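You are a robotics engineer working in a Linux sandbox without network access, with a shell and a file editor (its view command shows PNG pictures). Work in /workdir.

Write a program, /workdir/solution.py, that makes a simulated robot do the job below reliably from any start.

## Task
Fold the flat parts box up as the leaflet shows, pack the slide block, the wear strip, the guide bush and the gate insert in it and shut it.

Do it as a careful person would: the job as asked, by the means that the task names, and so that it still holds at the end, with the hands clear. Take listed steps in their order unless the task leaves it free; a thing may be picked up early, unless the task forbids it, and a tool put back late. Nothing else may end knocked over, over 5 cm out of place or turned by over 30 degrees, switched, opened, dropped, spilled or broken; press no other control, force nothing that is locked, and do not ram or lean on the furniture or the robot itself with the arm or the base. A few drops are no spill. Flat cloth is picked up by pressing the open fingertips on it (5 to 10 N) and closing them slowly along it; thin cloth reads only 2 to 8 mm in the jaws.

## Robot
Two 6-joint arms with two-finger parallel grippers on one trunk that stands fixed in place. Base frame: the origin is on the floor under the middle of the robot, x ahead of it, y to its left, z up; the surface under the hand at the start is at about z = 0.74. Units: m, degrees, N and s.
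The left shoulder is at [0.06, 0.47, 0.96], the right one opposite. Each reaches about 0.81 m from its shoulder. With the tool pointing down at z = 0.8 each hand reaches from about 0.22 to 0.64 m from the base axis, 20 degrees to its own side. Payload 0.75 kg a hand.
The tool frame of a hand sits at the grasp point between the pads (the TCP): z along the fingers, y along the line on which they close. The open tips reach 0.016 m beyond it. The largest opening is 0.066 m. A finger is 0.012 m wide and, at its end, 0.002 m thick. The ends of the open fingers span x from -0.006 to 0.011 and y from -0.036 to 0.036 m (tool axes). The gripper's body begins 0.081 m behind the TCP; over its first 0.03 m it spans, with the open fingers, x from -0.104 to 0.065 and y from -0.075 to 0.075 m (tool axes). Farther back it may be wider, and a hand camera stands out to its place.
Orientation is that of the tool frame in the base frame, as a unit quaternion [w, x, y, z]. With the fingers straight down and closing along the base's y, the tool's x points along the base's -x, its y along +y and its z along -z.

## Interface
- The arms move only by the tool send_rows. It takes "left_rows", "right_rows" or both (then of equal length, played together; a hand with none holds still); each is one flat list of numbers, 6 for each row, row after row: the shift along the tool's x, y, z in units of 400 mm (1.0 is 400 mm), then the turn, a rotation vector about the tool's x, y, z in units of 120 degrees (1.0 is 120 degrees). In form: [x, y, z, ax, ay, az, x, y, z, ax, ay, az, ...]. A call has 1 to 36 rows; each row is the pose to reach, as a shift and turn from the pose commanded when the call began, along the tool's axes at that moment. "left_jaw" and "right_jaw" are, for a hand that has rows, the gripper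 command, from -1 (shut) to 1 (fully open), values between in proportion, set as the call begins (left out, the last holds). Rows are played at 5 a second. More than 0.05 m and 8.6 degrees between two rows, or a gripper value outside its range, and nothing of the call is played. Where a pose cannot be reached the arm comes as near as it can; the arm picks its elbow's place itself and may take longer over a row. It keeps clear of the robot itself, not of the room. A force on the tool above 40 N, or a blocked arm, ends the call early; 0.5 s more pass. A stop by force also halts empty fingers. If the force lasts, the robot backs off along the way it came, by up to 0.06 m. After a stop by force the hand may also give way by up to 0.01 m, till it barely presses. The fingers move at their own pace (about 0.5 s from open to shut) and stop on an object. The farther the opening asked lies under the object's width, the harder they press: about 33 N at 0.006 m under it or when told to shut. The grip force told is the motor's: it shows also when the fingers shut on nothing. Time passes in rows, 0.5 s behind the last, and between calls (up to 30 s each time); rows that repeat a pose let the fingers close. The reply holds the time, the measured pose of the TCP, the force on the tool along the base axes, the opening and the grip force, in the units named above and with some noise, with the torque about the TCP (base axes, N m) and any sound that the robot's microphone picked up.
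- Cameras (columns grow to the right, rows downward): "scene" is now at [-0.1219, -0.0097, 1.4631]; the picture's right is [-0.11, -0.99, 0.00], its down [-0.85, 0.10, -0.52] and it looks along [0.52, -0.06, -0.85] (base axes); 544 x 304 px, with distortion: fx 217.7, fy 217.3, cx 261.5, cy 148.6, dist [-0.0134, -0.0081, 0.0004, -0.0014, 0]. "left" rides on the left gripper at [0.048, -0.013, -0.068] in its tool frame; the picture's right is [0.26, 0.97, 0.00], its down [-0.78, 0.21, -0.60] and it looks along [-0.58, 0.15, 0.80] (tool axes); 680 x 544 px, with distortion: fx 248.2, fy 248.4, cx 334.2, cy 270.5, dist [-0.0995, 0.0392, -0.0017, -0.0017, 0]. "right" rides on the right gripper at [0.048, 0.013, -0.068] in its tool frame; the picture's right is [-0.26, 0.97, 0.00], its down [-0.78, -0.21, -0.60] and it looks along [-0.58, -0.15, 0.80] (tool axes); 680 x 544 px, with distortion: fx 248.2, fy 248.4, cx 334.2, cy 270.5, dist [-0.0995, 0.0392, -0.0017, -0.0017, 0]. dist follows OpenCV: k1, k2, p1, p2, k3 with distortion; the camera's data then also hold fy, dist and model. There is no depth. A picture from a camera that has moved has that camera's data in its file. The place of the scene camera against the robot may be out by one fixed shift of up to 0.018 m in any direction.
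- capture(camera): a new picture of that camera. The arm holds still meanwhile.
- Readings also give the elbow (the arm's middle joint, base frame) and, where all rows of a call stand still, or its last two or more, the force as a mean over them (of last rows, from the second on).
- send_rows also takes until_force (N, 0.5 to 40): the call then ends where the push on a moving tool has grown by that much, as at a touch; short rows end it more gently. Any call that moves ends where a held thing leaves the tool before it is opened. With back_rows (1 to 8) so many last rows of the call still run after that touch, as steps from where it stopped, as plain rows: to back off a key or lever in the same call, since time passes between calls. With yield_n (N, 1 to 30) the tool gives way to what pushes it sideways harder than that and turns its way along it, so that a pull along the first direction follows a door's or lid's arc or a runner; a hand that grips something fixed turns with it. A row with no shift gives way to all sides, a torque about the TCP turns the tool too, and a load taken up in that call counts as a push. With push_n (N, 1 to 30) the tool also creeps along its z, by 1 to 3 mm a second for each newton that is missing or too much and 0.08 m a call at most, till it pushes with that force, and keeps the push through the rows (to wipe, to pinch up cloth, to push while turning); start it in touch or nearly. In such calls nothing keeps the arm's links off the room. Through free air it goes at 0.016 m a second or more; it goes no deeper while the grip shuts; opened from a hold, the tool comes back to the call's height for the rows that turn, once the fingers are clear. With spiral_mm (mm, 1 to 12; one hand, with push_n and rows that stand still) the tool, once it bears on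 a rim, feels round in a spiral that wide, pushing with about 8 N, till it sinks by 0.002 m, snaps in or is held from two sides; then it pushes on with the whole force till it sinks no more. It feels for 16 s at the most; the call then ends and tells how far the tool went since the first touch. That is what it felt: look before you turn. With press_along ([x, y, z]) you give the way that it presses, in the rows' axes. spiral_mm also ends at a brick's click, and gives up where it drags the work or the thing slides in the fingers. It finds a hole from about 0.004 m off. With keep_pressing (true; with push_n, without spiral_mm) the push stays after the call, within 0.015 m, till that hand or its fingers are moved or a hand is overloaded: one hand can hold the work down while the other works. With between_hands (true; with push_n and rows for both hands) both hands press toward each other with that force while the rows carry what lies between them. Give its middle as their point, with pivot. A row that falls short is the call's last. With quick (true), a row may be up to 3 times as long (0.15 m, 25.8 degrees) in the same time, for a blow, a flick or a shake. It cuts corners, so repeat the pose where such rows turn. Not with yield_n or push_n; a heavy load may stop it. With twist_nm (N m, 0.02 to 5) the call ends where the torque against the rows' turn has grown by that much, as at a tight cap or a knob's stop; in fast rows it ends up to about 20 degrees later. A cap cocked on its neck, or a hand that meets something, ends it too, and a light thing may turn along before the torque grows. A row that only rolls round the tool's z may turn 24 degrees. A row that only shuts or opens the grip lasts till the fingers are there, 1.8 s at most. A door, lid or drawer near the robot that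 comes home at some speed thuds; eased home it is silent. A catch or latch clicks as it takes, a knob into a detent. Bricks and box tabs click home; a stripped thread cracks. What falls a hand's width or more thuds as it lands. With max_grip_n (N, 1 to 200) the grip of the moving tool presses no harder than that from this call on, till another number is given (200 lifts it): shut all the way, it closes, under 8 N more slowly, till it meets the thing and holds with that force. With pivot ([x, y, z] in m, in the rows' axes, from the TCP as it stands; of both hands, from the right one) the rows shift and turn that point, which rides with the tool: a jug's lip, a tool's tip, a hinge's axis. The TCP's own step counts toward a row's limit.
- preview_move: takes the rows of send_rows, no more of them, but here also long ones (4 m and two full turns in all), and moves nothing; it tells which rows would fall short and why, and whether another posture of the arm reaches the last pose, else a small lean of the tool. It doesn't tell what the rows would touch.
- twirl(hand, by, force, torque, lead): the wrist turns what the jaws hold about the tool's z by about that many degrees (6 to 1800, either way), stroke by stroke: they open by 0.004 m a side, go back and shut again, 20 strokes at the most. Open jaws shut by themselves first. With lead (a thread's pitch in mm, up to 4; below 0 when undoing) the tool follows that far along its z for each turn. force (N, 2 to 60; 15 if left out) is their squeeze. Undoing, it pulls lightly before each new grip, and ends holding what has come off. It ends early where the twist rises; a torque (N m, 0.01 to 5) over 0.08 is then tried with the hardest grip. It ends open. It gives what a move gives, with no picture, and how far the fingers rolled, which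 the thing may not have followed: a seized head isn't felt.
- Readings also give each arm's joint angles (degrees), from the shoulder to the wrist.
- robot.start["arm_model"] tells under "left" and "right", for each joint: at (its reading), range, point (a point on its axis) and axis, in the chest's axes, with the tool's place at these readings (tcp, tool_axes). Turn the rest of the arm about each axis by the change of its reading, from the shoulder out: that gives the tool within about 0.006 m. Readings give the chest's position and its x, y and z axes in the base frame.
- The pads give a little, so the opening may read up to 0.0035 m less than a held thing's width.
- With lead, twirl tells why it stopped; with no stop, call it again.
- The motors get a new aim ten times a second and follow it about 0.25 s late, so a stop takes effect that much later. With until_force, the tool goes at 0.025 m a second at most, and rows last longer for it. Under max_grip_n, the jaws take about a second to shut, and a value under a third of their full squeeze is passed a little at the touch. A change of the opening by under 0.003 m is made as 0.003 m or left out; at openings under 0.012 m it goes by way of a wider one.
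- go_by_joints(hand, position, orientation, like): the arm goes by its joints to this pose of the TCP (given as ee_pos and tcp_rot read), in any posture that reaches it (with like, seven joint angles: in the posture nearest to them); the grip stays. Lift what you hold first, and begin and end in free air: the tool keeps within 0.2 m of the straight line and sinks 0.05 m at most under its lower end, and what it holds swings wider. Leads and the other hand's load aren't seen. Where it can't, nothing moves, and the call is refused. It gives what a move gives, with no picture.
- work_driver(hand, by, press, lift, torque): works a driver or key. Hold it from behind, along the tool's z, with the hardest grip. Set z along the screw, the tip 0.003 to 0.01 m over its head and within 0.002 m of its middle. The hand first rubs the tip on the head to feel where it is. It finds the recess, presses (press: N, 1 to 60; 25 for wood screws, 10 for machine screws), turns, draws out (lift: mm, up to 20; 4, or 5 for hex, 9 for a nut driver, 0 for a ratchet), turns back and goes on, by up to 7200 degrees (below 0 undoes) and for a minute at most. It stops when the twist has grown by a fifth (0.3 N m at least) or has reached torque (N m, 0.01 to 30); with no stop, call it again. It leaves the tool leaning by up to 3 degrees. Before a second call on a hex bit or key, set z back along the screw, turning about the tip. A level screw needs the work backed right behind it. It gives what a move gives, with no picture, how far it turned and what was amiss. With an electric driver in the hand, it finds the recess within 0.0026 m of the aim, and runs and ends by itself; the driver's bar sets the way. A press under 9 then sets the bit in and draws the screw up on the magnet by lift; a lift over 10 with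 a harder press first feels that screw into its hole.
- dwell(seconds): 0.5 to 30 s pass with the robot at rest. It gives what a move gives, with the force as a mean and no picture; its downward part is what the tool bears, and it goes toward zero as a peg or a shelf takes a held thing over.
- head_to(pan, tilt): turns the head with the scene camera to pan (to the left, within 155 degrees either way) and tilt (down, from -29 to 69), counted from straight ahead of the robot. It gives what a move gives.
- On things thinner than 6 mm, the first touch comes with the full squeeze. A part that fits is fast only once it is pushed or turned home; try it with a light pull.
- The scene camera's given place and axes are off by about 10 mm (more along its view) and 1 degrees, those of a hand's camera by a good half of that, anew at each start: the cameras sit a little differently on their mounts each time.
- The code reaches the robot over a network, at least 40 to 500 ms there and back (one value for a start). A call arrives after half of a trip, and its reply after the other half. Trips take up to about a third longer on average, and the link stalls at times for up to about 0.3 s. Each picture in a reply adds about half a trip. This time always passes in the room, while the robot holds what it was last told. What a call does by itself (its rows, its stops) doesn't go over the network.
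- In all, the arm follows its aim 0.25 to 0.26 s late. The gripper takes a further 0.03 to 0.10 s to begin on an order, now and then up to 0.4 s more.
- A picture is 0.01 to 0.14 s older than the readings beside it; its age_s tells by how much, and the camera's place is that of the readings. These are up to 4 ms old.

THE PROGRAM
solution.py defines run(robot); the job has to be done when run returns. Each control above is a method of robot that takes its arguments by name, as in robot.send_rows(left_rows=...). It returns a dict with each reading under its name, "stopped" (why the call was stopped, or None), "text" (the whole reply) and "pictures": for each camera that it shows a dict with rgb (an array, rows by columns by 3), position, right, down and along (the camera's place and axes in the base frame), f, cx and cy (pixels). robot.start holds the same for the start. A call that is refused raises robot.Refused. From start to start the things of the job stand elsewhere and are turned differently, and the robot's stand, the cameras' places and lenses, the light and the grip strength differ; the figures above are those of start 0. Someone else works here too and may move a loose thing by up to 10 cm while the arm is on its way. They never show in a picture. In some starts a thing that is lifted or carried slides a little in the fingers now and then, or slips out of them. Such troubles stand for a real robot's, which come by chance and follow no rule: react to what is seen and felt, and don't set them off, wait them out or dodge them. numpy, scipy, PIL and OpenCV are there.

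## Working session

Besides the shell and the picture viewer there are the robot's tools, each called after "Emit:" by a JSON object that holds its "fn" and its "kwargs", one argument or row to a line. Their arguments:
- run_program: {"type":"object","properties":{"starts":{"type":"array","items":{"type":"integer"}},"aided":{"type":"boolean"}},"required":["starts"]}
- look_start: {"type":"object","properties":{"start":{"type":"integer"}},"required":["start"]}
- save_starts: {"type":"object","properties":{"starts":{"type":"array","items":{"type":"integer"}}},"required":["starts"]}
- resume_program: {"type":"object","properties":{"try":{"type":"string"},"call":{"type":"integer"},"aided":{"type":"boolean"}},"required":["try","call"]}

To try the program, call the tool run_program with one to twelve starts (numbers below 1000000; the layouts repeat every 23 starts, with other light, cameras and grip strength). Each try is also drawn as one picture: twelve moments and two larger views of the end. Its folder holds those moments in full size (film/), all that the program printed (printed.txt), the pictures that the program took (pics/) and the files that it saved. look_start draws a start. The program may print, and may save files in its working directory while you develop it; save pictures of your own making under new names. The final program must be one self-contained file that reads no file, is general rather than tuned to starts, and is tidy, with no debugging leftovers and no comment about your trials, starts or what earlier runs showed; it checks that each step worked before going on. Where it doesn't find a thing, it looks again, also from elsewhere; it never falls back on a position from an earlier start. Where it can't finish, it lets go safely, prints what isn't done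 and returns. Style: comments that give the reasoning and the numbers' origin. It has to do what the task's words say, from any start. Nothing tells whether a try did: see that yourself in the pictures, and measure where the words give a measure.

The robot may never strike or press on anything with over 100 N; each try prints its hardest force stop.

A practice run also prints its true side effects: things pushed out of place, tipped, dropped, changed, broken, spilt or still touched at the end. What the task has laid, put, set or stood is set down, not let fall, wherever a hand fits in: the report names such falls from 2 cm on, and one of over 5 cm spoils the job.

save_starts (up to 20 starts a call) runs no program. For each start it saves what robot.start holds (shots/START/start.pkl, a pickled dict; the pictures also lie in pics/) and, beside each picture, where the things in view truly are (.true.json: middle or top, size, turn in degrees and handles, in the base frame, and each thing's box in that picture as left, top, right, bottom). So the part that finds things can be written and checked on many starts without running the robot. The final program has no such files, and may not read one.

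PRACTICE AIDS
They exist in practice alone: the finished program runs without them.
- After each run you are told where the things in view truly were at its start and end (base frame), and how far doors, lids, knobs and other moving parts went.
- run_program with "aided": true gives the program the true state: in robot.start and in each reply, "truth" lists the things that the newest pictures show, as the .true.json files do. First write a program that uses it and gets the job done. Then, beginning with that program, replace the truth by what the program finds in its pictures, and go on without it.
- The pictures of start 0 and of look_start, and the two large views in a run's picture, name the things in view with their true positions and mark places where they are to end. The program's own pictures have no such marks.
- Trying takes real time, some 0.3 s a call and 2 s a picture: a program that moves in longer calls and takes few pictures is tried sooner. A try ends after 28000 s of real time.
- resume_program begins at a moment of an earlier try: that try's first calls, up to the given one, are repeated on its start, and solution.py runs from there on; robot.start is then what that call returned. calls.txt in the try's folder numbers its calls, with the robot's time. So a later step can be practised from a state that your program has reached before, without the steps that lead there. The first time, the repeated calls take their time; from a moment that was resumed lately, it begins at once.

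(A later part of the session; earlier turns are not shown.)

```bash
cd /workdir; cat src/a_head.py src/b_box.py src/c_view.py
```

```text
import numpy as np
import cv2
from scipy.ndimage import map_coordinates
from scipy.spatial.transform import Rotation

MM = 0.001
DEG = np.pi / 180
X, Y, Z = np.eye(3)
TABLE = 0.74


class GiveUp(Exception):
    """A step cannot be finished; the text says which."""


# ---------------------------------------------------------------- rigid motions
def unit(v):
    v = np.asarray(v, float)
    return v / np.linalg.norm(v)


def turn(rotvec):
    """Rotation matrix of a rotation vector (Rodrigues)."""
    x, y, z = rotvec
    a = (x * x + y * y + z * z) ** 0.5
    if a < 1e-12:
        return np.eye(3)
    K = np.array([[0, -z, y], [z, 0, -x], [-y, x, 0]]) / a
    return np.eye(3) + np.sin(a) * K + (1 - np.cos(a)) * K @ K


def rotvec_of(R):
    return Rotation.from_matrix(R).as_rotvec()


def pose(R=None, p=(0, 0, 0)):
    T = np.eye(4)
    T[:3, :3] = np.eye(3) if R is None else R
    T[:3, 3] = p
    return T


def inverse(T):
    return pose(T[:3, :3].T, -T[:3, :3].T @ T[:3, 3])


def carry(T, points):
    return np.asarray(points, float) @ T[:3, :3].T + T[:3, 3]


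def nudge(v):
    """Pose of a small shift v[:3] and turn v[3:]."""
    return pose(turn(v[3:]), v[:3])


def about(point, rotvec):
    """Turn about an axis through a point."""
    R = turn(rotvec)
    return pose(R, point - R @ point)


def axes(z, y):
    """Tool axes with the fingers along z, closing as nearly along y as that allows."""
    z = unit(z)
    y = unit(y - z * np.dot(y, z))
    return np.column_stack([np.cross(y, z), y, z])


def wrap(angle):
    return (angle + np.pi) % (2 * np.pi) - np.pi


def least_squares(residuals, x, steps=4, h=1e-5):
    """Gauss-Newton; returns the solution and its covariance."""
    x = np.array(x, float)
    for _ in range(steps):
        r = residuals(x)
        J = np.column_stack([(residuals(x + h * e) - r) / h for e in np.eye(len(x))])
        covariance = np.linalg.inv(J.T @ J)
        x -= covariance @ J.T @ r
    return x, covariance


# ---------------------------------------------------------------- the box
# Box axes: origin on the table under the floor's middle, X to the box's right, Y toward the
# lid. The die-cut outline (mm) was measured on rectified pictures of the flat blank.
CARD = 2.8 * MM


def both_sides(points):
    """Whole outline from its right half."""
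    return points + [(-x, y) for x, y in points[::-1]]


# name: parent, direction away from the crease, the crease's distance along it, convex pieces
PANELS = {
    "floor": (None, None, 0, [both_sides([(91.4, -71.4), (91.4, 71.4)])]),
    "front": ("floor", -Y, 71.4, [both_sides([(91.8, -120.4), (91.8, -71.4)])]),
    "top": ("front", -Y, 120.4, [both_sides([(87.7, -127.4), (87.7, -120.4)])]),
    "inner": ("top", -Y, 127.4, [both_sides([(84.6, -172.5), (87.7, -127.4)])] + [
        [(s * 34, -175.4), (s * 66, -175.4), (s * 68, -172.5), (s * 32, -172.5)] for s in (1, -1)]),
    "back": ("floor", Y, 71.4, [both_sides([(91.4, 71.4), (91.4, 120.4)])]),
    "lid": ("back", Y, 120.4, [both_sides([(87, 120.4), (87, 253.2)])]),
    "flap": ("lid", Y, 253.2, [both_sides([(81, 253.2), (71, 294)])]),
}
SIDES = {"right": 1, "left": -1}
for _name, _s in SIDES.items():
    for _panel, _parent, _out, _crease, _outline in (
        ("side", "floor", _s * X, 91.4, [(91.4, -68.1), (140.7, -68.1), (140.7, 68.1), (91.4, 68.1)]),
        ("front ear", _name + " side", -Y, 68,
         [(94.5, -127.2), (128.6, -127.2), (138.8, -107), (138.8, -68), (94.5, -68)]),
        ("back ear", _name + " side", Y, 68,
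         [(94.5, 68), (138.8, 68), (138.8, 104.4), (128.8, 124), (94.5, 124)]),
        ("wing", "lid", _s * X, 87,
         [(87, 126), (96, 128.4), (106.4, 136.6), (117.3, 151.3), (127.8, 171), (127.8, 230.3), (87, 246.7)]),
    ):
        PANELS[f"{_name} {_panel}"] = (_parent, _out, _crease, [[(_s * x, y) for x, y in _outline]])
CREASES = list(PANELS)[1:]
SLOTS = [[(s * 31.8, -66.8), (s * 68.3, -66.8), (s * 68.3, -62.3), (s * 31.8, -62.3)] for s in (1, -1)]


def crease_line(name):
    """A point on a crease and its axis in the flat blank; a positive turn folds inward."""
    _, out, distance, _ = PANELS[name]
    return out * distance * MM + Z * CARD / 2, np.cross(out, Z)


class Box:
    """Where the box stands and how far each crease is folded (radians)."""

    def __init__(self, x, y, yaw, folds=None):
        self.x, self.y, self.yaw = x, y, yaw
        self.folds = dict.fromkeys(CREASES, 0.0)
        self.folds.update(folds or {})

    def changed(self, folds=None, shift=(0, 0, 0)):
        return Box(self.x + shift[0], self.y + shift[1], self.yaw + shift[2], {**self.folds, **(folds or {})})

    @property
    def frame(self):
        return pose(turn(Z * self.yaw), (self.x, self.y, TABLE))

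    def panel_poses(self):
        """For each panel, the motion that takes flat-blank coordinates to the base frame."""
        poses = {"floor": self.frame}
        for name in CREASES:
            point, axis = crease_line(name)
            poses[name] = poses[PANELS[name][0]] @ about(point, axis * self.folds[name])
        return poses


def anticlockwise(outline):
    P = np.array(outline, float) * MM
    Q = np.roll(P, -1, 0)
    return P if np.sum(P[:, 0] * Q[:, 1] - P[:, 1] * Q[:, 0]) > 0 else P[::-1]


def prism(outline):
    """Planes n.p <= d of a convex piece of card; the first is its white face, the second its brown one."""
    P = anticlockwise(outline)
    E = np.roll(P, -1, 0) - P
    N = np.column_stack([E[:, 1], -E[:, 0], 0 * E[:, 0]]) / np.linalg.norm(E, axis=1)[:, None]
    return np.vstack([Z, -Z, N]), np.r_[CARD, 0, np.sum(N[:, :2] * P, 1)]


def rim_points(outlines, spacing=4 * MM):
    """Points on both rims of the cut edges, with the edge's direction."""
    points, directions = [], []
    for outline in outlines:
        P = anticlockwise(outline)
        for a, b in zip(P, np.roll(P, -1, 0)):
            n = max(1, int(np.linalg.norm(b - a) / spacing))
            for z in (CARD, 0):
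                points += [np.r_[a + (b - a) * (k + 0.5) / n, z] for k in range(n)]
                directions += [np.r_[unit(b - a), 0]] * n
    return np.array(points), np.array(directions)


PRISMS = [(name, *prism(piece)) for name in PANELS for piece in PANELS[name][3]]
RIMS = {name: rim_points(PANELS[name][3] + (SLOTS if name == "floor" else [])) for name in PANELS}
NOTHING, WHITE, BROWN, CUT = range(4)


def cast_rays(poses, origin, rays):
    """What each ray from the origin meets first on the box, and how far away."""
    kind = np.full(len(rays), NOTHING)
    depth = np.full(len(rays), np.inf)
    for name, normals, offsets in PRISMS:
        T = poses[name]
        o, d = T[:3, :3].T @ (origin - T[:3, 3]), rays @ T[:3, :3]
        rate = d @ normals.T
        rate[np.abs(rate) < 1e-9] = 1e-9
        t = (offsets - normals @ o) / rate
        entries = np.where(rate < 0, t, -np.inf)
        entry, leave = entries.max(1), np.where(rate > 0, t, np.inf).min(1)
        hit = (entry < leave) & (entry > 0) & (entry < depth)
        face = np.minimum(entries.argmax(1), 2) + 1
        if name == "floor":
            at = (o + d * np.where(hit, entry, 0)[:, None]) / MM
            (x0, y0), _, (x1, y1), _ = SLOTS[0]
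            face[(np.abs(at[:, 0]) > x0) & (np.abs(at[:, 0]) < x1) & (at[:, 1] > y0) & (at[:, 1] < y1)] = CUT
        kind[hit], depth[hit] = face[hit], entry[hit]
    return kind, depth


# ---------------------------------------------------------------- pictures
class View:
    """One picture with its lens and its camera's pose (x right, y down, z along)."""

    def __init__(self, picture):
        self.rgb = np.asarray(picture["rgb"])
        self.focal = np.array([picture["f"], picture.get("fy", picture["f"])])
        self.centre = np.array([picture["cx"], picture["cy"]])
        self.dist = np.array(picture.get("dist", np.zeros(5)), float)
        R = np.column_stack([picture["right"], picture["down"], picture["along"]])
        self.camera = pose(Rotation.from_matrix(R).as_matrix(), picture["position"])
        smooth = cv2.GaussianBlur(self.rgb.astype(np.float32), (0, 0), 0.7)
        # The card's white face is twice as bright in blue as the wood, its own brown back or its
        # cut edge, whatever the colour cast; so the blue channel carries its outline.
        self.blue = smooth[..., 2]
        self.log_blue = {width: cv2.GaussianBlur(np.log(self.blue + 10), (0, 0), width / 2) for width in (2, 4)}
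        # The robot is black: wide dark patches hide the scene and their borders are no card edges.
        brightness = smooth.max(2)
        dark = (brightness < 0.36 * np.percentile(brightness, 92)).astype(np.uint8)
        dark = cv2.morphologyEx(dark, cv2.MORPH_OPEN, np.ones((9, 9), np.uint8))
        self.hidden = cv2.dilate(dark, np.ones((7, 7), np.uint8)) > 0

    def distort(self, xy):
        k1, k2, p1, p2, k3 = self.dist
        x, y = xy[..., 0], xy[..., 1]
        r2 = x * x + y * y
        gain = 1 + r2 * (k1 + r2 * (k2 + r2 * k3))
        return np.stack([x * gain + 2 * p1 * x * y + p2 * (r2 + 2 * x * x),
                         y * gain + 2 * p2 * x * y + p1 * (r2 + 2 * y * y)], -1)

    def project(self, points, camera=None):
        """Pixels of base-frame points; points behind the camera land far outside the picture."""
        camera = self.camera if camera is None else camera
        c = (np.asarray(points, float) - camera[:3, 3]) @ camera[:3, :3]
        xy = np.clip(c[..., :2] / np.maximum(c[..., 2:], 1e-4), -4, 4)
        return np.where(c[..., 2:] > 1e-4, self.distort(xy) * self.focal + self.centre, -1e4)

    def rays(self, pixels, camera=None):
        camera = self.camera if camera is None else camera
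        aim = (np.asarray(pixels, float) - self.centre) / self.focal
        xy = aim.copy()
        for _ in range(25):
            xy += 0.6 * (aim - self.distort(xy))
        d = np.concatenate([xy, np.ones_like(xy[..., :1])], -1)
        return d / np.linalg.norm(d, axis=-1, keepdims=True) @ camera[:3, :3].T

    def shows(self, pixels, border=3):
        """Which pixels lie in the picture and are not covered by the robot."""
        h, w = self.hidden.shape
        u, v = pixels[..., 0], pixels[..., 1]
        inside = (u >= border) & (v >= border) & (u < w - 1 - border) & (v < h - 1 - border)
        return inside & ~self.hidden[np.clip(v + 0.5, 0, h - 1).astype(int), np.clip(u + 0.5, 0, w - 1).astype(int)]

    def sample(self, image, pixels):
        return map_coordinates(image, [pixels[..., 1], pixels[..., 0]], order=1, mode="nearest")


class Outline:
    """The borders of the white face that a view should show for a supposed box."""

    def __init__(self, view, box, camera=None, panels=PANELS):
        self.view = view
        camera = view.camera if camera is None else camera
        poses = box.panel_poses()
        self.panel = np.concatenate([[list(PANELS).index(name)] * len(RIMS[name][0]) for name in panels])
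        self.local = np.vstack([RIMS[name][0] for name in panels])
        self.points = points = np.vstack([carry(poses[name], RIMS[name][0]) for name in panels])
        along = np.vstack([RIMS[name][1] @ poses[name][:3, :3].T for name in panels])
        self.pixels = view.project(points, camera)
        tangent = view.project(points + along * 0.2 * MM, camera) - self.pixels
        self.normals = tangent[:, ::-1] * [1, -1] / (np.linalg.norm(tangent, axis=1)[:, None] + 1e-9)
        self.range = np.linalg.norm(points - camera[:3, 3], axis=1)
        self.keep(view.shows(self.pixels))
        beside = np.vstack([self.pixels - 0.4 * self.normals, self.pixels + 0.4 * self.normals])
        kind, depth = cast_rays(poses, camera[:3, 3], view.rays(beside, camera))
        kind, depth = kind.reshape(2, -1), depth.reshape(2, -1)
        self.normals[kind[1] == WHITE] *= -1
        self.keep(((kind[0] == WHITE) != (kind[1] == WHITE)) & (depth.min(0) > self.range - 3 * MM))

    def keep(self, chosen):
        for field in ("panel", "local", "points", "pixels", "normals", "range"):
            setattr(self, field, getattr(self, field)[chosen])

    def predicted(self, poses, camera):
        T = np.array([poses[name] for name in PANELS])[self.panel]
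        return self.view.project(np.einsum("nij,nj->ni", T[:, :3, :3], self.local) + T[:, :3, 3], camera)

    def snap(self, reach):
        """Move each point along its normal to the best bright-to-dark step within reach pixels."""
        steps = np.arange(-reach - 1.5, reach + 1.6, 0.5)
        lines = self.pixels[:, None] + steps[:, None] * self.normals[:, None]
        aside = (self.normals[:, ::-1] * [1, -1])[:, None]
        level = sum(self.view.sample(self.view.blue, lines + k * aside) for k in (-1, 0, 1)) / 3
        drop = level[:, :-4] - level[:, 4:]
        contrast = drop / (level[:, :-4] + 10)
        merit = drop * np.exp(-0.5 * (steps[2:-2] / (reach + 1)) ** 2) * self.view.shows(lines[:, 2:-2], 1)
        peak = (drop[:, 1:-1] >= drop[:, :-2]) & (drop[:, 1:-1] >= drop[:, 2:])
        best = np.where(peak, merit[:, 1:-1], -1).argmax(1) + 1
        rows = np.arange(len(best))
        a, b, c = (drop[rows, best + k] for k in (-1, 0, 1))
        self.offset = steps[best + 2] + 0.25 * np.clip((a - c) / np.minimum(a - 2 * b + c, -1e-6), -1, 1)
        self.found = (contrast[rows, best] > 0.09) & (merit[rows, best] > 0) & peak[rows, best - 1]
        self.targets = self.pixels + self.offset[:, None] * self.normals

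    def misfit(self, poses, camera):
        return np.sum((self.predicted(poses, camera) - self.targets) * self.normals, 1) * self.found
```

```bash
cd /workdir; cat src/d_arm.py
```

```text
# ---------------------------------------------------------------- the arms
# Link sizes and joint ranges follow from robot.start["arm_model"].
UPPER_ARM, ELBOW_SET, FOREARM, HAND = 0.3059, 11.31 * DEG, 0.300, 0.1997
RANGES = np.radians([[-175, 175], [-104, 70], [2, 178], [-175, 175], [-105, 126], [-175, 175]])
# Friction leaves each joint this far short of its aim, and gravity pulls it this far beyond it
# for each metre that the hand stands out from it (aim against reading, over free moves).
DEAD_BAND = np.radians([0.1, 0.75, 0.35, 0.17, 0.25, 0.17])
SAG = np.radians([0, 2.5, 1.7, 1.0, 1.0, 0])
# The servos' stiffness (N m a radian), from the readings while pressing on the table.
STIFFNESS = np.array([43, 265, 227, 10.4, 37, 10.4])
OPEN = 66 * MM
LONGEST_ROW = (45 * MM, 8 * DEG)
# Middle of a fingertip's end in tool axes, the jaws shut; the end is 10 mm wide.
TIP = np.array([3.2, 0, 16]) * MM


def finger(side, opening=OPEN):
    """End of the inner face of the finger on the tool's +y (1) or -y (-1) side."""
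    return TIP + Y * side * opening / 2


def placed(point, R, at=TIP):
    """Tool pose with axes R that brings the tool point `at` to a point."""
    return pose(R, point - R @ at)


class Push:
    """A tool pose in which the tool point `at` also presses with a force (N, base axes)."""

    def __init__(self, T, force=(0, 0, 0), at=TIP):
        self.T, self.force, self.at = T, np.asarray(force, float), at


def between(A, B, share):
    return pose(A[:3, :3] @ turn(share * rotvec_of(A[:3, :3].T @ B[:3, :3])), A[:3, 3] + share * (B[:3, 3] - A[:3, 3]))


def apart(A, B):
    return np.linalg.norm(A[:3, 3] - B[:3, 3]), np.linalg.norm(rotvec_of(A[:3, :3].T @ B[:3, :3]))


def line(A, B, step=10 * MM):
    """Poses from just after A to B, a step (or 0.6 degrees for each of its mm) apart."""
    shift, angle = apart(A, B)
    n = int(max(shift / step, angle / min(7 * DEG, step * 10)) + 0.999) or 1
    return [between(A, B, k / n) for k in range(1, n + 1)]


class Arm:
    """One arm: its kinematics, what calibration found, and what it was last told."""

    def __init__(self, name):
        self.name = name
        self.side = 1 if name == "left" else -1
        self.shoulder = np.array([0.06, 0.47 * self.side, 0.96])
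        g = self.side
        view = np.column_stack([[0.256 * g, 0.9667, 0], [-0.7757, 0.2055 * g, -0.5968], [-0.577, 0.1526 * g, 0.8024]])
        self.mount = pose(Rotation.from_matrix(view).as_matrix(), [0.0475, -0.0127 * g, -0.0673])
        self.zero_errors = np.zeros(6)   # true joint angles less their readings
        self.mount_error = np.zeros(6)
        self.lead = np.zeros(6)          # how far the aim is set ahead, against friction
        self.trim = np.zeros(6)
        self.told = self.goal = self.aim = self.aim_joints = self.joints = self.read_pose = self.force = self.width = None

    def forward(self, q):
        g = -self.side
        R = turn(Z * g * q[0])
        elbow = self.shoulder + R @ turn(Y * (q[1] + ELBOW_SET)) @ Z * UPPER_ARM
        R = R @ turn(Y * (q[1] + q[2]))
        wrist = elbow + R[:, 2] * FOREARM
        R = R @ turn(Z * g * q[3]) @ turn(Y * q[4]) @ turn(Z * g * q[5])
        return pose(R, wrist + R[:, 2] * HAND)

    def jacobian(self, q, at):
        """Shift of a tool point (rows 0 to 2) and turn of the tool (3 to 5) for each joint."""
        T = self.forward(q)
        moved = [self.forward(q + 1e-4 * e) for e in np.eye(6)]
        return np.column_stack([np.r_[carry(M, at) - carry(T, at), rotvec_of(M[:3, :3] @ T[:3, :3].T)] for M in moved]) / 1e-4

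    def solve(self, T):
        """True joint angles for a tool pose, elbow up and wrist bent down; None if out of reach."""
        g = -self.side
        w = T[:3, 3] - T[:3, 2] * HAND - self.shoulder
        d = np.linalg.norm(w)
        if not 0.1 < d < UPPER_ARM + FOREARM - 0.2 * MM:
            return None
        heading, pitch = np.arctan2(w[1], w[0]), np.arctan2(np.hypot(w[0], w[1]), w[2])
        q2 = pitch - np.arccos((UPPER_ARM ** 2 + d * d - FOREARM ** 2) / (2 * UPPER_ARM * d)) - ELBOW_SET
        q3 = pitch + np.arccos((FOREARM ** 2 + d * d - UPPER_ARM ** 2) / (2 * FOREARM * d)) - q2
        M = (turn(Z * heading) @ turn(Y * (q2 + q3))).T @ T[:3, :3]
        return np.array([g * heading, q2, q3, g * np.arctan2(M[1, 2], M[0, 2]), np.arccos(np.clip(M[2, 2], -1, 1)),
                         g * np.arctan2(M[2, 1], -M[2, 0])])

    def ease(self, T):
        """How far (radians) a pose keeps from the joints' stops and from the stretched elbow and wrist."""
        q = self.solve(T)
        if q is None:
            return -1.0
        q = q - self.zero_errors
        return min((q - RANGES[:, 0]).min(), (RANGES[:, 1] - q).min(), q[2] - 22 * DEG, q[4] - 8 * DEG)

    def read(self, reply):
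        w, x, y, z = reply[self.name + "_tcp_rot"]
        self.read_pose = pose(Rotation.from_quat([x, y, z, w]).as_matrix(), reply[self.name + "_ee_pos"])
        self.joints = np.radians(np.delete(reply[self.name + "_joint angles"], 2))
        self.force = np.array(reply.get(self.name + "_mean force", reply[self.name + "_force"]))
        self.width = reply[self.name + "_width"]

    def corrected(self, joints, read_pose, zero_errors):
        return self.forward(joints + zero_errors) @ inverse(self.forward(joints)) @ read_pose

    @property
    def tool(self):
        """Where the tool truly is."""
        return self.corrected(self.joints, self.read_pose, self.zero_errors)

    @property
    def camera(self):
        return self.tool @ self.mount @ nudge(self.mount_error)

    def order_for(self, goal):
        """The pose to ask for so that the tool, coming from its last aim, truly gets to a pose or Push."""
        self.goal = goal if isinstance(goal, Push) else Push(goal)
        T = self.goal.T
        q = self.solve(T)
        if q is None:
            raise GiveUp(f"the {self.name} hand cannot reach {np.round(T[:3, 3], 3)}")
        if self.aim_joints is not None:
            self.lead = np.clip(self.lead + 4 * (q - self.aim_joints), -DEAD_BAND, DEAD_BAND)
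        self.aim, self.aim_joints = T, q
        levers = -self.jacobian(q, -0.09 * Z)[2]
        strain = self.goal.force @ self.jacobian(q, self.goal.at)[:3] / STIFFNESS
        # Pressing down takes the arm's weight off its joints, and with it part of their friction.
        lead = self.lead * np.clip(1 + self.goal.force[2] / 40, 0.5, 1)
        return self.forward(q - self.zero_errors - SAG * levers + strain + lead + self.trim)

    def correct(self, at):
        """Shift the joints' aims by what the readings still lack; a degree counts as a millimetre."""
        tool = self.tool
        weights = np.r_[[1 / MM] * 3, [1 / DEG] * 3]
        J = self.jacobian(self.aim_joints, at) * weights[:, None]
        miss = np.r_[carry(self.aim, at) - carry(tool, at), rotvec_of(self.aim[:3, :3] @ tool[:3, :3].T)] * weights
        lack = np.linalg.solve(J.T @ J + np.eye(6) / DEG ** 2, J.T @ miss)
        off = np.abs(lack) * np.linalg.norm(J, axis=0) > 0.4
        pulling = self.lead * np.sign(lack) > 0.5 * DEAD_BAND
        self.trim = np.clip(self.trim + lack * (off & pulling), -1.5 * DEG, 1.5 * DEG)
        self.lead = np.where(off & ~pulling, DEAD_BAND * np.sign(lack), self.lead)


class Hands:
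    """Sends the moves of both arms and keeps their readings."""

    def __init__(self, robot):
        self.robot = robot
        self.left, self.right = self.arms = Arm("left"), Arm("right")
        self.take(robot.start)
        for arm in self.arms:
            self.restart(arm)

    def take(self, reply):
        self.reply = reply
        for arm in self.arms:
            arm.read(reply)

    def restart(self, arm):
        """After a stop the robot counts rows from where the hand stands."""
        arm.told, arm.aim, arm.aim_joints = arm.read_pose, arm.tool, arm.joints + arm.zero_errors
        arm.goal, arm.lead, arm.trim = Push(arm.aim), np.zeros(6), np.zeros(6)

    def go(self, arm, T):
        """Travel through free air, by the joints."""
        arm.trim = np.zeros(6)
        order = arm.order_for(T)
        x, y, z, w = Rotation.from_matrix(order[:3, :3]).as_quat()
        self.take(self.robot.go_by_joints(hand=arm.name, position=order[:3, 3].tolist(), orientation=[w, x, y, z],
                                          like=np.insert(np.degrees(arm.aim_joints), 2, 0).tolist()))
        arm.told = order
        if self.reply["stopped"]:
            self.restart(arm)
            raise GiveUp(f"the {arm.name} arm was stopped on its way: {self.reply['stopped']}")

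    def play(self, paths, jaws=None, **options):
        """Play tool poses (one list for each arm that moves) at five a second; False if stopped."""
        orders = [{arm: arm.told for arm in paths}]
        for k in range(max(len(path) for path in paths.values())):
            last, new = orders[-1], {arm: arm.order_for(path[min(k, len(path) - 1)]) for arm, path in paths.items()}
            n = 1 + int(max(max(np.divide(apart(last[arm], new[arm]), LONGEST_ROW)) for arm in paths))
            orders += [{arm: between(last[arm], new[arm], (i + 1) / n) for arm in paths} for i in range(n)]
        for first in range(1, len(orders), 36):
            call = dict(options)
            for arm in paths:
                steps = [inverse(arm.told) @ order[arm] for order in orders[first:first + 36]]
                arm.told = arm.told @ steps[-1]
                call[arm.name + "_rows"] = [float(r) for T in steps for r in (*T[:3, 3] / 0.4, *rotvec_of(T[:3, :3]) / (120 * DEG))]
                if jaws and arm in jaws and first == 1:
                    call[arm.name + "_jaw"] = float(np.clip(2 * jaws[arm] / OPEN - 1, -1, 1))
            self.take(self.robot.send_rows(**call))
            if self.reply["stopped"] or "out of reach" in self.reply["text"]:
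                log('   STOP', news(self.reply))  #DBG
                for arm in paths:
                    self.restart(arm)
                return False
        return True

    def move(self, arm, *poses, step=10 * MM, jaw=None, **options):
        """Straight lines through the poses."""
        path = [arm.aim]
        for T in poses:
            path += line(path[-1], T, step)
        return self.play({arm: path[1:]}, None if jaw is None else {arm: jaw}, **options)

    def set_jaws(self, arm, opening, **options):
        self.play({arm: [arm.goal]}, {arm: opening}, **options)

    def lag(self, arm, at=TIP):
        """From where a tool point is to where it was sent."""
        return carry(arm.aim, at) - carry(arm.tool, at)

    def settle(self, arm, at=TIP, within=1.2 * MM):
        """In free air: work off what friction has left of the last move."""
        for _ in range(4):
            if np.linalg.norm(self.lag(arm, at)) < within:
                break
            arm.correct(at)
            self.play({arm: [arm.aim]})

    def look(self, arm):
        view = View(self.robot.capture(camera=arm.name)["pictures"][arm.name])
        view.camera = arm.camera
        return view
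```

```bash
cd /workdir; cat src/h_fold.py src/g_follow.py src/f_survey.py
```

```text
# ---------------------------------------------------------------- folding with one hand
HOVER = 0.11


def raised(T, height):
    return pose(None, Z * height) @ T


def backed(T, distance):
    return T @ pose(None, -Z * distance)


def panel_length(name):
    _, out, distance, pieces = PANELS[name]
    return (max(np.dot(corner, out[:2]) for corner in pieces[0]) - distance) * MM


class Fork:
    """One finger pins the card beside a crease while the other works on the panel beyond it.

    The blank weighs too little to stay put against a crease, so something must hold it down."""

    def __init__(self, hands, arm, box, name, along, inset):
        self.hands, self.arm, self.inset = hands, arm, inset
        parent = box.panel_poses()[PANELS[name][0]]
        point, axis = crease_line(name)
        self.out = parent[:3, :3] @ PANELS[name][1]
        self.pin = carry(parent, point + np.abs(axis) * along + Z * CARD / 2) - self.out * inset
        self.flat = -CARD / OPEN   # the tilt with one finger on the card and one on the table
        self.ease, self.side = max((min(arm.ease(self.goal(tilt, OPEN, side=side).T) for tilt in np.radians([0, 20, 44])), side)
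                                   for side in (1, -1))

    def goal(self, tilt, opening, press=0, other=0, side=None):
        """The line of the jaws rises by tilt; the pinning finger presses with `press`, the other with `other`."""
        side = side or self.side
        R = axes(self.out * np.sin(tilt) - Z * np.cos(tilt), side * (self.out * np.cos(tilt) + Z * np.sin(tilt)))
        heel = 2 * MM * (tilt > 0)   # a tilted fingertip stands on the outer edge of its 2 mm end
        at = finger(-side, opening + 2 * heel)
        centre = at + (finger(side, opening) - at) * other / max(press + other, 1)
        return Push(placed(self.pin - self.out * heel, R, at), -Z * (press + other), centre)

    def play(self, goals, opening=None, **options):
        return self.hands.play({self.arm: goals}, None if opening is None else {self.arm: opening}, **options)

    def land(self, press, opening=OPEN):
        T = self.goal(self.flat, opening).T
        self.hands.move(self.arm, raised(T, 50 * MM), step=25 * MM, jaw=opening)
        self.hands.move(self.arm, raised(T, 6 * MM), step=15 * MM)
        self.hands.settle(self.arm)
        return self.play([T, self.goal(self.flat, opening, press / 2, 2), self.goal(self.flat, opening, press, 3)])

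    def prise(self, span, squeeze, press, tilts, shove):
        """Squeeze the panel's edge toward the pin and tilt the hand: friction takes the edge along.

        The hand also shoves inward. Dragged the other way, the blank would load only the pin."""
        def goal(tilt, other=0):
            push = self.goal(tilt, span, press * (1 - 0.3 * tilt), other)
            push.force -= self.out * shove
            return push

        if not self.play([goal(self.flat, 3)] * 3, span - 18 * MM, max_grip_n=squeeze):
            return False
        tips(self, 'squeezed (span %.1f)' % (span / MM))  #DBG
        for part in tilts:
            span = self.arm.width
            done = self.play([goal(tilt) for tilt in np.radians(part)])
            tips(self, 'tilted')  #DBG
            if not done:
                return False
        return True

    def lower(self, tilt, press):
        """Let the panel go and put the free finger back on the table; the blank stays where it has slid to."""
        self.pin = self.pin - self.hands.lag(self.arm, finger(-self.side, self.arm.width)) * [1, 1, 0]
        return self.play([self.goal(t, OPEN, press) for t in np.linspace(tilt, self.flat, 7)], OPEN)

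    def leave(self):
        """Open the jaws with the pinning finger kept in place, so that the panel springs back unhindered."""
        arm = self.arm
        now = carry(arm.aim, finger(-self.side, arm.width))
        T = placed(now + Z * 2 * MM, arm.aim[:3, :3], finger(-self.side))
        self.hands.move(arm, T, step=12 * MM, jaw=OPEN, max_grip_n=200)
        self.hands.move(arm, raised(backed(T, 25 * MM), 25 * MM), raised(self.goal(0, OPEN).T, HOVER), step=20 * MM)


def pump(hands, arm, box, name, along):
    angle, length = box.folds[name], panel_length(name)
    if name == "top":
        angle, length = angle + box.folds["inner"], length + panel_length("inner")
    reach = length * np.cos(angle) + CARD / 2 * np.sin(angle)
    fork = Fork(hands, arm, box, name, along, min(OPEN - 3.5 * MM - reach, 20 * MM))
    span = fork.inset + reach
    (fork.land(18) and fork.prise(span, 10, 19, [(-1, 1, 3, 5, 7.5, 10), range(13, 38, 3)], 6) and fork.lower(37 * DEG, 10)
     and fork.prise(span - 2 * MM, 7, 15, [range(2, 43, 4)], 3))
    log('   pump stop', hands.reply['stopped'], arm.force)  #DBG
    fork.leave()


def blend(a, b, share):
    """A box part of the way from one state to another."""
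    return a.changed({n: a.folds[n] + share * (b.folds[n] - a.folds[n]) for n in CREASES},
                     share * np.array([b.x - a.x, b.y - a.y, wrap(b.yaw - a.yaw)]))


def springs_back_to(deepest):
    return 0.6 * max(deepest - 15 * DEG, 0)


class Grip:
    """A panel held by its faces. Turning it presses its parent onto the table, which gives the counter-force."""

    def __init__(self, hands, arm, name, tips, inward, states, sides=(1, -1)):
        """The fingers point along `inward` and end at `tips`, both given in the flat blank."""
        self.hands, self.arm, self.name = hands, arm, name
        self.ease = -np.inf
        for side in sides:
            seat = placed(tips, axes(inward, side * Z))
            ease = min(arm.ease(box.panel_poses()[name] @ seat) for box in states)
            if ease > self.ease:
                self.ease, self.seat = ease, seat

    def tool(self, box):
        return box.panel_poses()[self.name] @ self.seat

    def take(self, box, opening, T=None):
        self.box, T = box, self.tool(box) if T is None else T
        self.hands.move(self.arm, raised(backed(T, 35 * MM), 20 * MM), step=25 * MM, jaw=opening, max_grip_n=200)
        self.hands.move(self.arm, backed(T, 30 * MM))
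        self.hands.settle(self.arm)
        self.hands.move(self.arm, T)
        self.hands.set_jaws(self.arm, 0)
        log('   grip width %.1f' % (self.arm.width / MM), self.arm.force, self.hands.lag(self.arm) / MM)  #DBG

    def scoop(self, box, held):
        """Take a panel that stands flatter than the hand can lean: the squeeze brings it up to the state `held`."""
        angle = np.arcsin(-self.tool(held)[2, 2])
        length = panel_length(self.name)
        point, out = crease_line(self.name)[0], PANELS[self.name][1]
        along = self.seat[:3, 3] + self.seat[:3, :3] @ TIP - point
        along -= out * np.dot(along, out)
        crossing = carry(box.panel_poses()[self.name], point + along + out * (length - 11 * MM))
        T = placed(crossing, self.tool(held)[:3, :3], TIP - Z * 10 * MM)
        T = backed(T, max(TABLE + 3 * MM + 15 * MM * np.cos(angle) - carry(T, TIP)[2], 0) / np.sin(angle))
        self.take(held, 30 * MM, T)
        # The squeeze can bring the panel upright only as the hand rises.
        self.box = self.box.changed(shift=(carry(T, TIP) - carry(self.tool(self.box), TIP)) * [1, 1, 0])
        self.hands.move(self.arm, self.tool(self.box), step=4 * MM)
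        log('   risen width %.1f' % (self.arm.width / MM), self.arm.force, self.hands.lag(self.arm) / MM, bstr(self.box))  #DBG

    def bring(self, box, press=0, step=10 * MM):
        n = max(len(line(self.tool(self.box), self.tool(box), step)), int(abs(box.folds[self.name] - self.box.folds[self.name]) / (6 * DEG)))
        path = [Push(self.tool(blend(self.box, box, k / n)), -Z * press) for k in range(n + 1)]
        self.box = box
        return self.hands.play({self.arm: path})

    def bend(self, angle, press=3):
        return self.bring(self.box.changed({self.name: angle}), press)

    def release(self, opening=OPEN):
        T = self.tool(self.box)
        self.hands.play({self.arm: [T] * 2}, {self.arm: opening})
        self.hands.move(self.arm, backed(T, 40 * MM), raised(backed(T, 40 * MM), 35 * MM), step=20 * MM)


def edge_grip(hands, arm, name, along, states, sides=(1, -1)):
    point, axis = crease_line(name)
    out = PANELS[name][1]
    return Grip(hands, arm, name, point + np.abs(axis) * along + out * (panel_length(name) - 22 * MM), -out, states, sides)


def ear_grip(hands, arm, name, states):
    up = PANELS[PANELS[name][0]][1]
    return Grip(hands, arm, name, crease_line(name)[0] + PANELS[name][1] * 34 * MM + up * 126 * MM, -up, states)
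def refine(views, box, free, reaches=(8, 5, 3, 2), panels=PANELS, unsure=()):
    """Fit the box's place and the named creases to the white borders in the views."""
    spread = np.r_[10 * MM, 10 * MM, 4 * DEG, [(8 if n in unsure else 2) * DEG for n in free],
                   np.tile([0.7 * MM] * 3 + [0.25 * DEG] * 3, len(views))]
    x = np.zeros(len(spread))

    def unpack(x):
        folds = {name: box.folds[name] + change for name, change in zip(free, x[3:])}
        return box.changed(folds, x[:3]), [c @ nudge(n) for c, n in zip(cameras, x[3 + len(free):].reshape(-1, 6))]

    def misfits(x):
        moved, nudged = unpack(x)
        poses = moved.panel_poses()
        return np.concatenate([o.misfit(poses, c) for o, c in zip(outlines, nudged)])

    cameras = [view.camera for view in views]
    for reach in reaches:
        moved, nudged = unpack(x)
        outlines = [Outline(view, moved, camera, panels) for view, camera in zip(views, nudged)]
        for outline in outlines:
            outline.snap(reach)
        for _ in range(2):
            # Neighbouring border points share their errors, so each counts as a 2 px measurement.
            weights = 0.5 / np.hypot(1, misfits(x) * 3 / reach)
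            x, covariance = least_squares(lambda x: np.r_[misfits(x) * weights, x / spread], x, 1)
    moved, _ = unpack(x)
    good = np.concatenate([o.found for o in outlines]) & (np.abs(misfits(x)) < 1.2)
    moved.fit = good.mean() if len(good) > 30 else 0.0
    moved.doubt = dict(zip(free, np.sqrt(np.diag(covariance))[3:]))
    moved.outlines = outlines  #DBG
    return moved


def family(name):
    """A panel and all that hangs on it."""
    return [name] + [n for child in CREASES if PANELS[child][0] == name for n in family(child)]


def border_score(view, outline, pixels, width):
    """Sum of the steps in brightness across supposed borders."""
    level = view.log_blue[width]
    step = view.sample(level, pixels - width * outline.normals) - view.sample(level, pixels + width * outline.normals)
    return np.sum(np.clip(step, -0.4, 0.4) * view.shows(pixels))


def follow(views, box, unsure=None, slack=20 * MM):
    """Find the box again near where it was; `unsure` gives ranges for creases that may have changed much.

    The wall top is too narrow to be searched for alone; it is taken to fold as far as the inner wall."""
    unsure = unsure or {}
    known = [n for n in PANELS if not any(n in family(name) for name in unsure)]
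    outlines = [Outline(view, box, panels=known) for view in views]

    def place_score(shift):
        move = box.changed(shift=shift).frame @ inverse(box.frame)
        return sum(border_score(v, o, v.project(carry(move, o.points)), 4) for v, o in zip(views, outlines))

    shifts = np.arange(-slack, slack + MM, 4 * MM)
    turns = np.arange(-slack, slack + MM, 5 * MM) * 6
    box = box.changed(shift=max(((dx, dy, da) for dx in shifts for dy in shifts for da in turns), key=place_score))
    box = refine(views, box, [], (8, 5, 3), panels=known)
    loose = []
    for name, (least, most) in unsure.items():
        names = ("top", "inner") if name == "top" else (name,)
        loose += names

        def fold_score(trial):
            outlines = [Outline(view, trial, panels=family(name)) for view in views]
            return sum(border_score(v, o, o.pixels, 2) for v, o in zip(views, outlines))

        box = max((box.changed(dict.fromkeys(names, angle)) for angle in np.arange(least, most + DEG, 2 * DEG / len(names))),
                  key=fold_score)
    return refine(views, box, [n for n in CREASES if n in loose or abs(box.folds[n]) > 3 * DEG], (4, 3, 2), unsure=loose)
# ---------------------------------------------------------------- looking round and calibrating
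DOWN = axes(-Z, Y)
PARK = {"left": placed([0.30, 0.33, 1.03], DOWN), "right": placed([0.31, -0.42, 1.03], DOWN)}
# The robot's own deck overhangs the table out to x = 0.16; the leaflet stands from x = 0.64 on.
DECK_EDGE, LEAFLET = 0.16, 0.64


def leaning(tilt, toward, y):
    """Tool axes with the hand leaning from upright toward a level direction."""
    return axes(-Z * np.cos(tilt) - unit(toward) * np.sin(tilt), y)


def heading(angle):
    return np.array([np.cos(angle), np.sin(angle), 0])


def body_corners(T):
    """Corners of the gripper's body and of the wrist behind it (from the robot's description)."""
    return carry(T, [(x, y, z) for x in (-0.104, 0.065) for y in (-0.075, 0.075) for z in (-0.081, -0.111)]
                 + [(x, y, -HAND) for x in (-0.04, 0.04) for y in (-0.04, 0.04)])


def viewpoints(arm, target, count):
    """Tool poses whose camera sees the target, chosen to differ as much as they can in every joint."""
    choice = []
    for tilt, distance in ((0, 0.3), (25, 0.24), (45, 0.24), (55, 0.3)):
        for azimuth in np.radians(np.arange(0, 360, 30 if tilt else 360)):
            for roll in np.radians(np.arange(0, 360, 30)):
                R = leaning(tilt * DEG, heading(azimuth), heading(roll))
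                # The fingers hide the lower half of the picture; the upper half's middle lies 20 degrees off the tool's z.
                T = placed(target - R @ turn(-Y * 20 * DEG) @ Z * distance, R, arm.mount[:3, 3])
                corners = np.vstack([body_corners(T), carry(T, TIP)])
                if (arm.ease(T) > 10 * DEG and corners[:, 2].min() > TABLE + 0.085
                        and DECK_EDGE + 0.03 < corners[:, 0].min() and corners[:, 0].max() < LEAFLET):
                    q = arm.solve(T)
                    if abs(q[3]) < 65 * DEG and abs(q[5]) < 140 * DEG:
                        choice.append((q * [3, 3, 2, 1, 1.5, 0.5], T))
    if len(choice) < count:
        raise GiveUp(f"the {arm.name} hand finds no place to look at the box from")
    chosen = [max(choice, key=lambda c: c[1][2, 3] - c[1][2, 2])]
    while len(chosen) < count:
        chosen.append(max(choice, key=lambda c: min(np.linalg.norm(c[0] - d[0]) for d in chosen)))
    route = [chosen.pop(0)]
    while chosen:
        route.append(chosen.pop(int(np.argmin([np.abs(c[0] - route[-1][0]).max() for c in chosen]))))
    return [T for _, T in route]


def calibrate(hands, box):
    """Use the flat blank as a target to find where hands and cameras truly are; returns the blank's place."""
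    sightings, fingers = [], []
    for arm in (hands.right, hands.left):
        target = carry(box.frame, [0, 0.02, 0])
        home = (arm.shoulder - target) * [1, 1, 0]
        target += unit(home) * max(np.linalg.norm(home) - 0.64, 0)
        views, used = [], 0
        for T in viewpoints(arm, target, 9):
            hands.go(arm, T)
            hands.set_jaws(arm, OPEN)
            views.append(hands.look(arm))
            fit, covariance = align_camera(views[-1], box, (75, 45, 30, 15)[min(used, 3)] * MM)
            log(arm.name, 'fit %.2f' % fit, (views[-1].camera[:3, 3] - arm.camera[:3, 3]) / MM, arm.joints / DEG)  #DBG
            if fit > 0.75:
                used += 1
                sightings.append(Sighting(arm, views[-1], box, covariance))
                box = adjust(hands.arms, box, sightings, fingers)
        if used < 5:
            raise GiveUp(f"the {arm.name} hand's camera does not make out the flat box")
        fingers.append(FingerPicture(arm, views))
        box = adjust(hands.arms, box, sightings, fingers)
        log(arm.name, 'zero', arm.zero_errors / DEG, 'mount', arm.mount_error[:3] / MM, arm.mount_error[3:] / DEG, 'finger px %.2f' % np.abs(fingers[-1].misfit(arm.mount_error)).mean(), 'box %.1f %.1f %.2f' % (box.x / MM, box.y / MM, box.yaw / DEG))  #DBG
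        hands.go(arm, PARK[arm.name])
    return box
```

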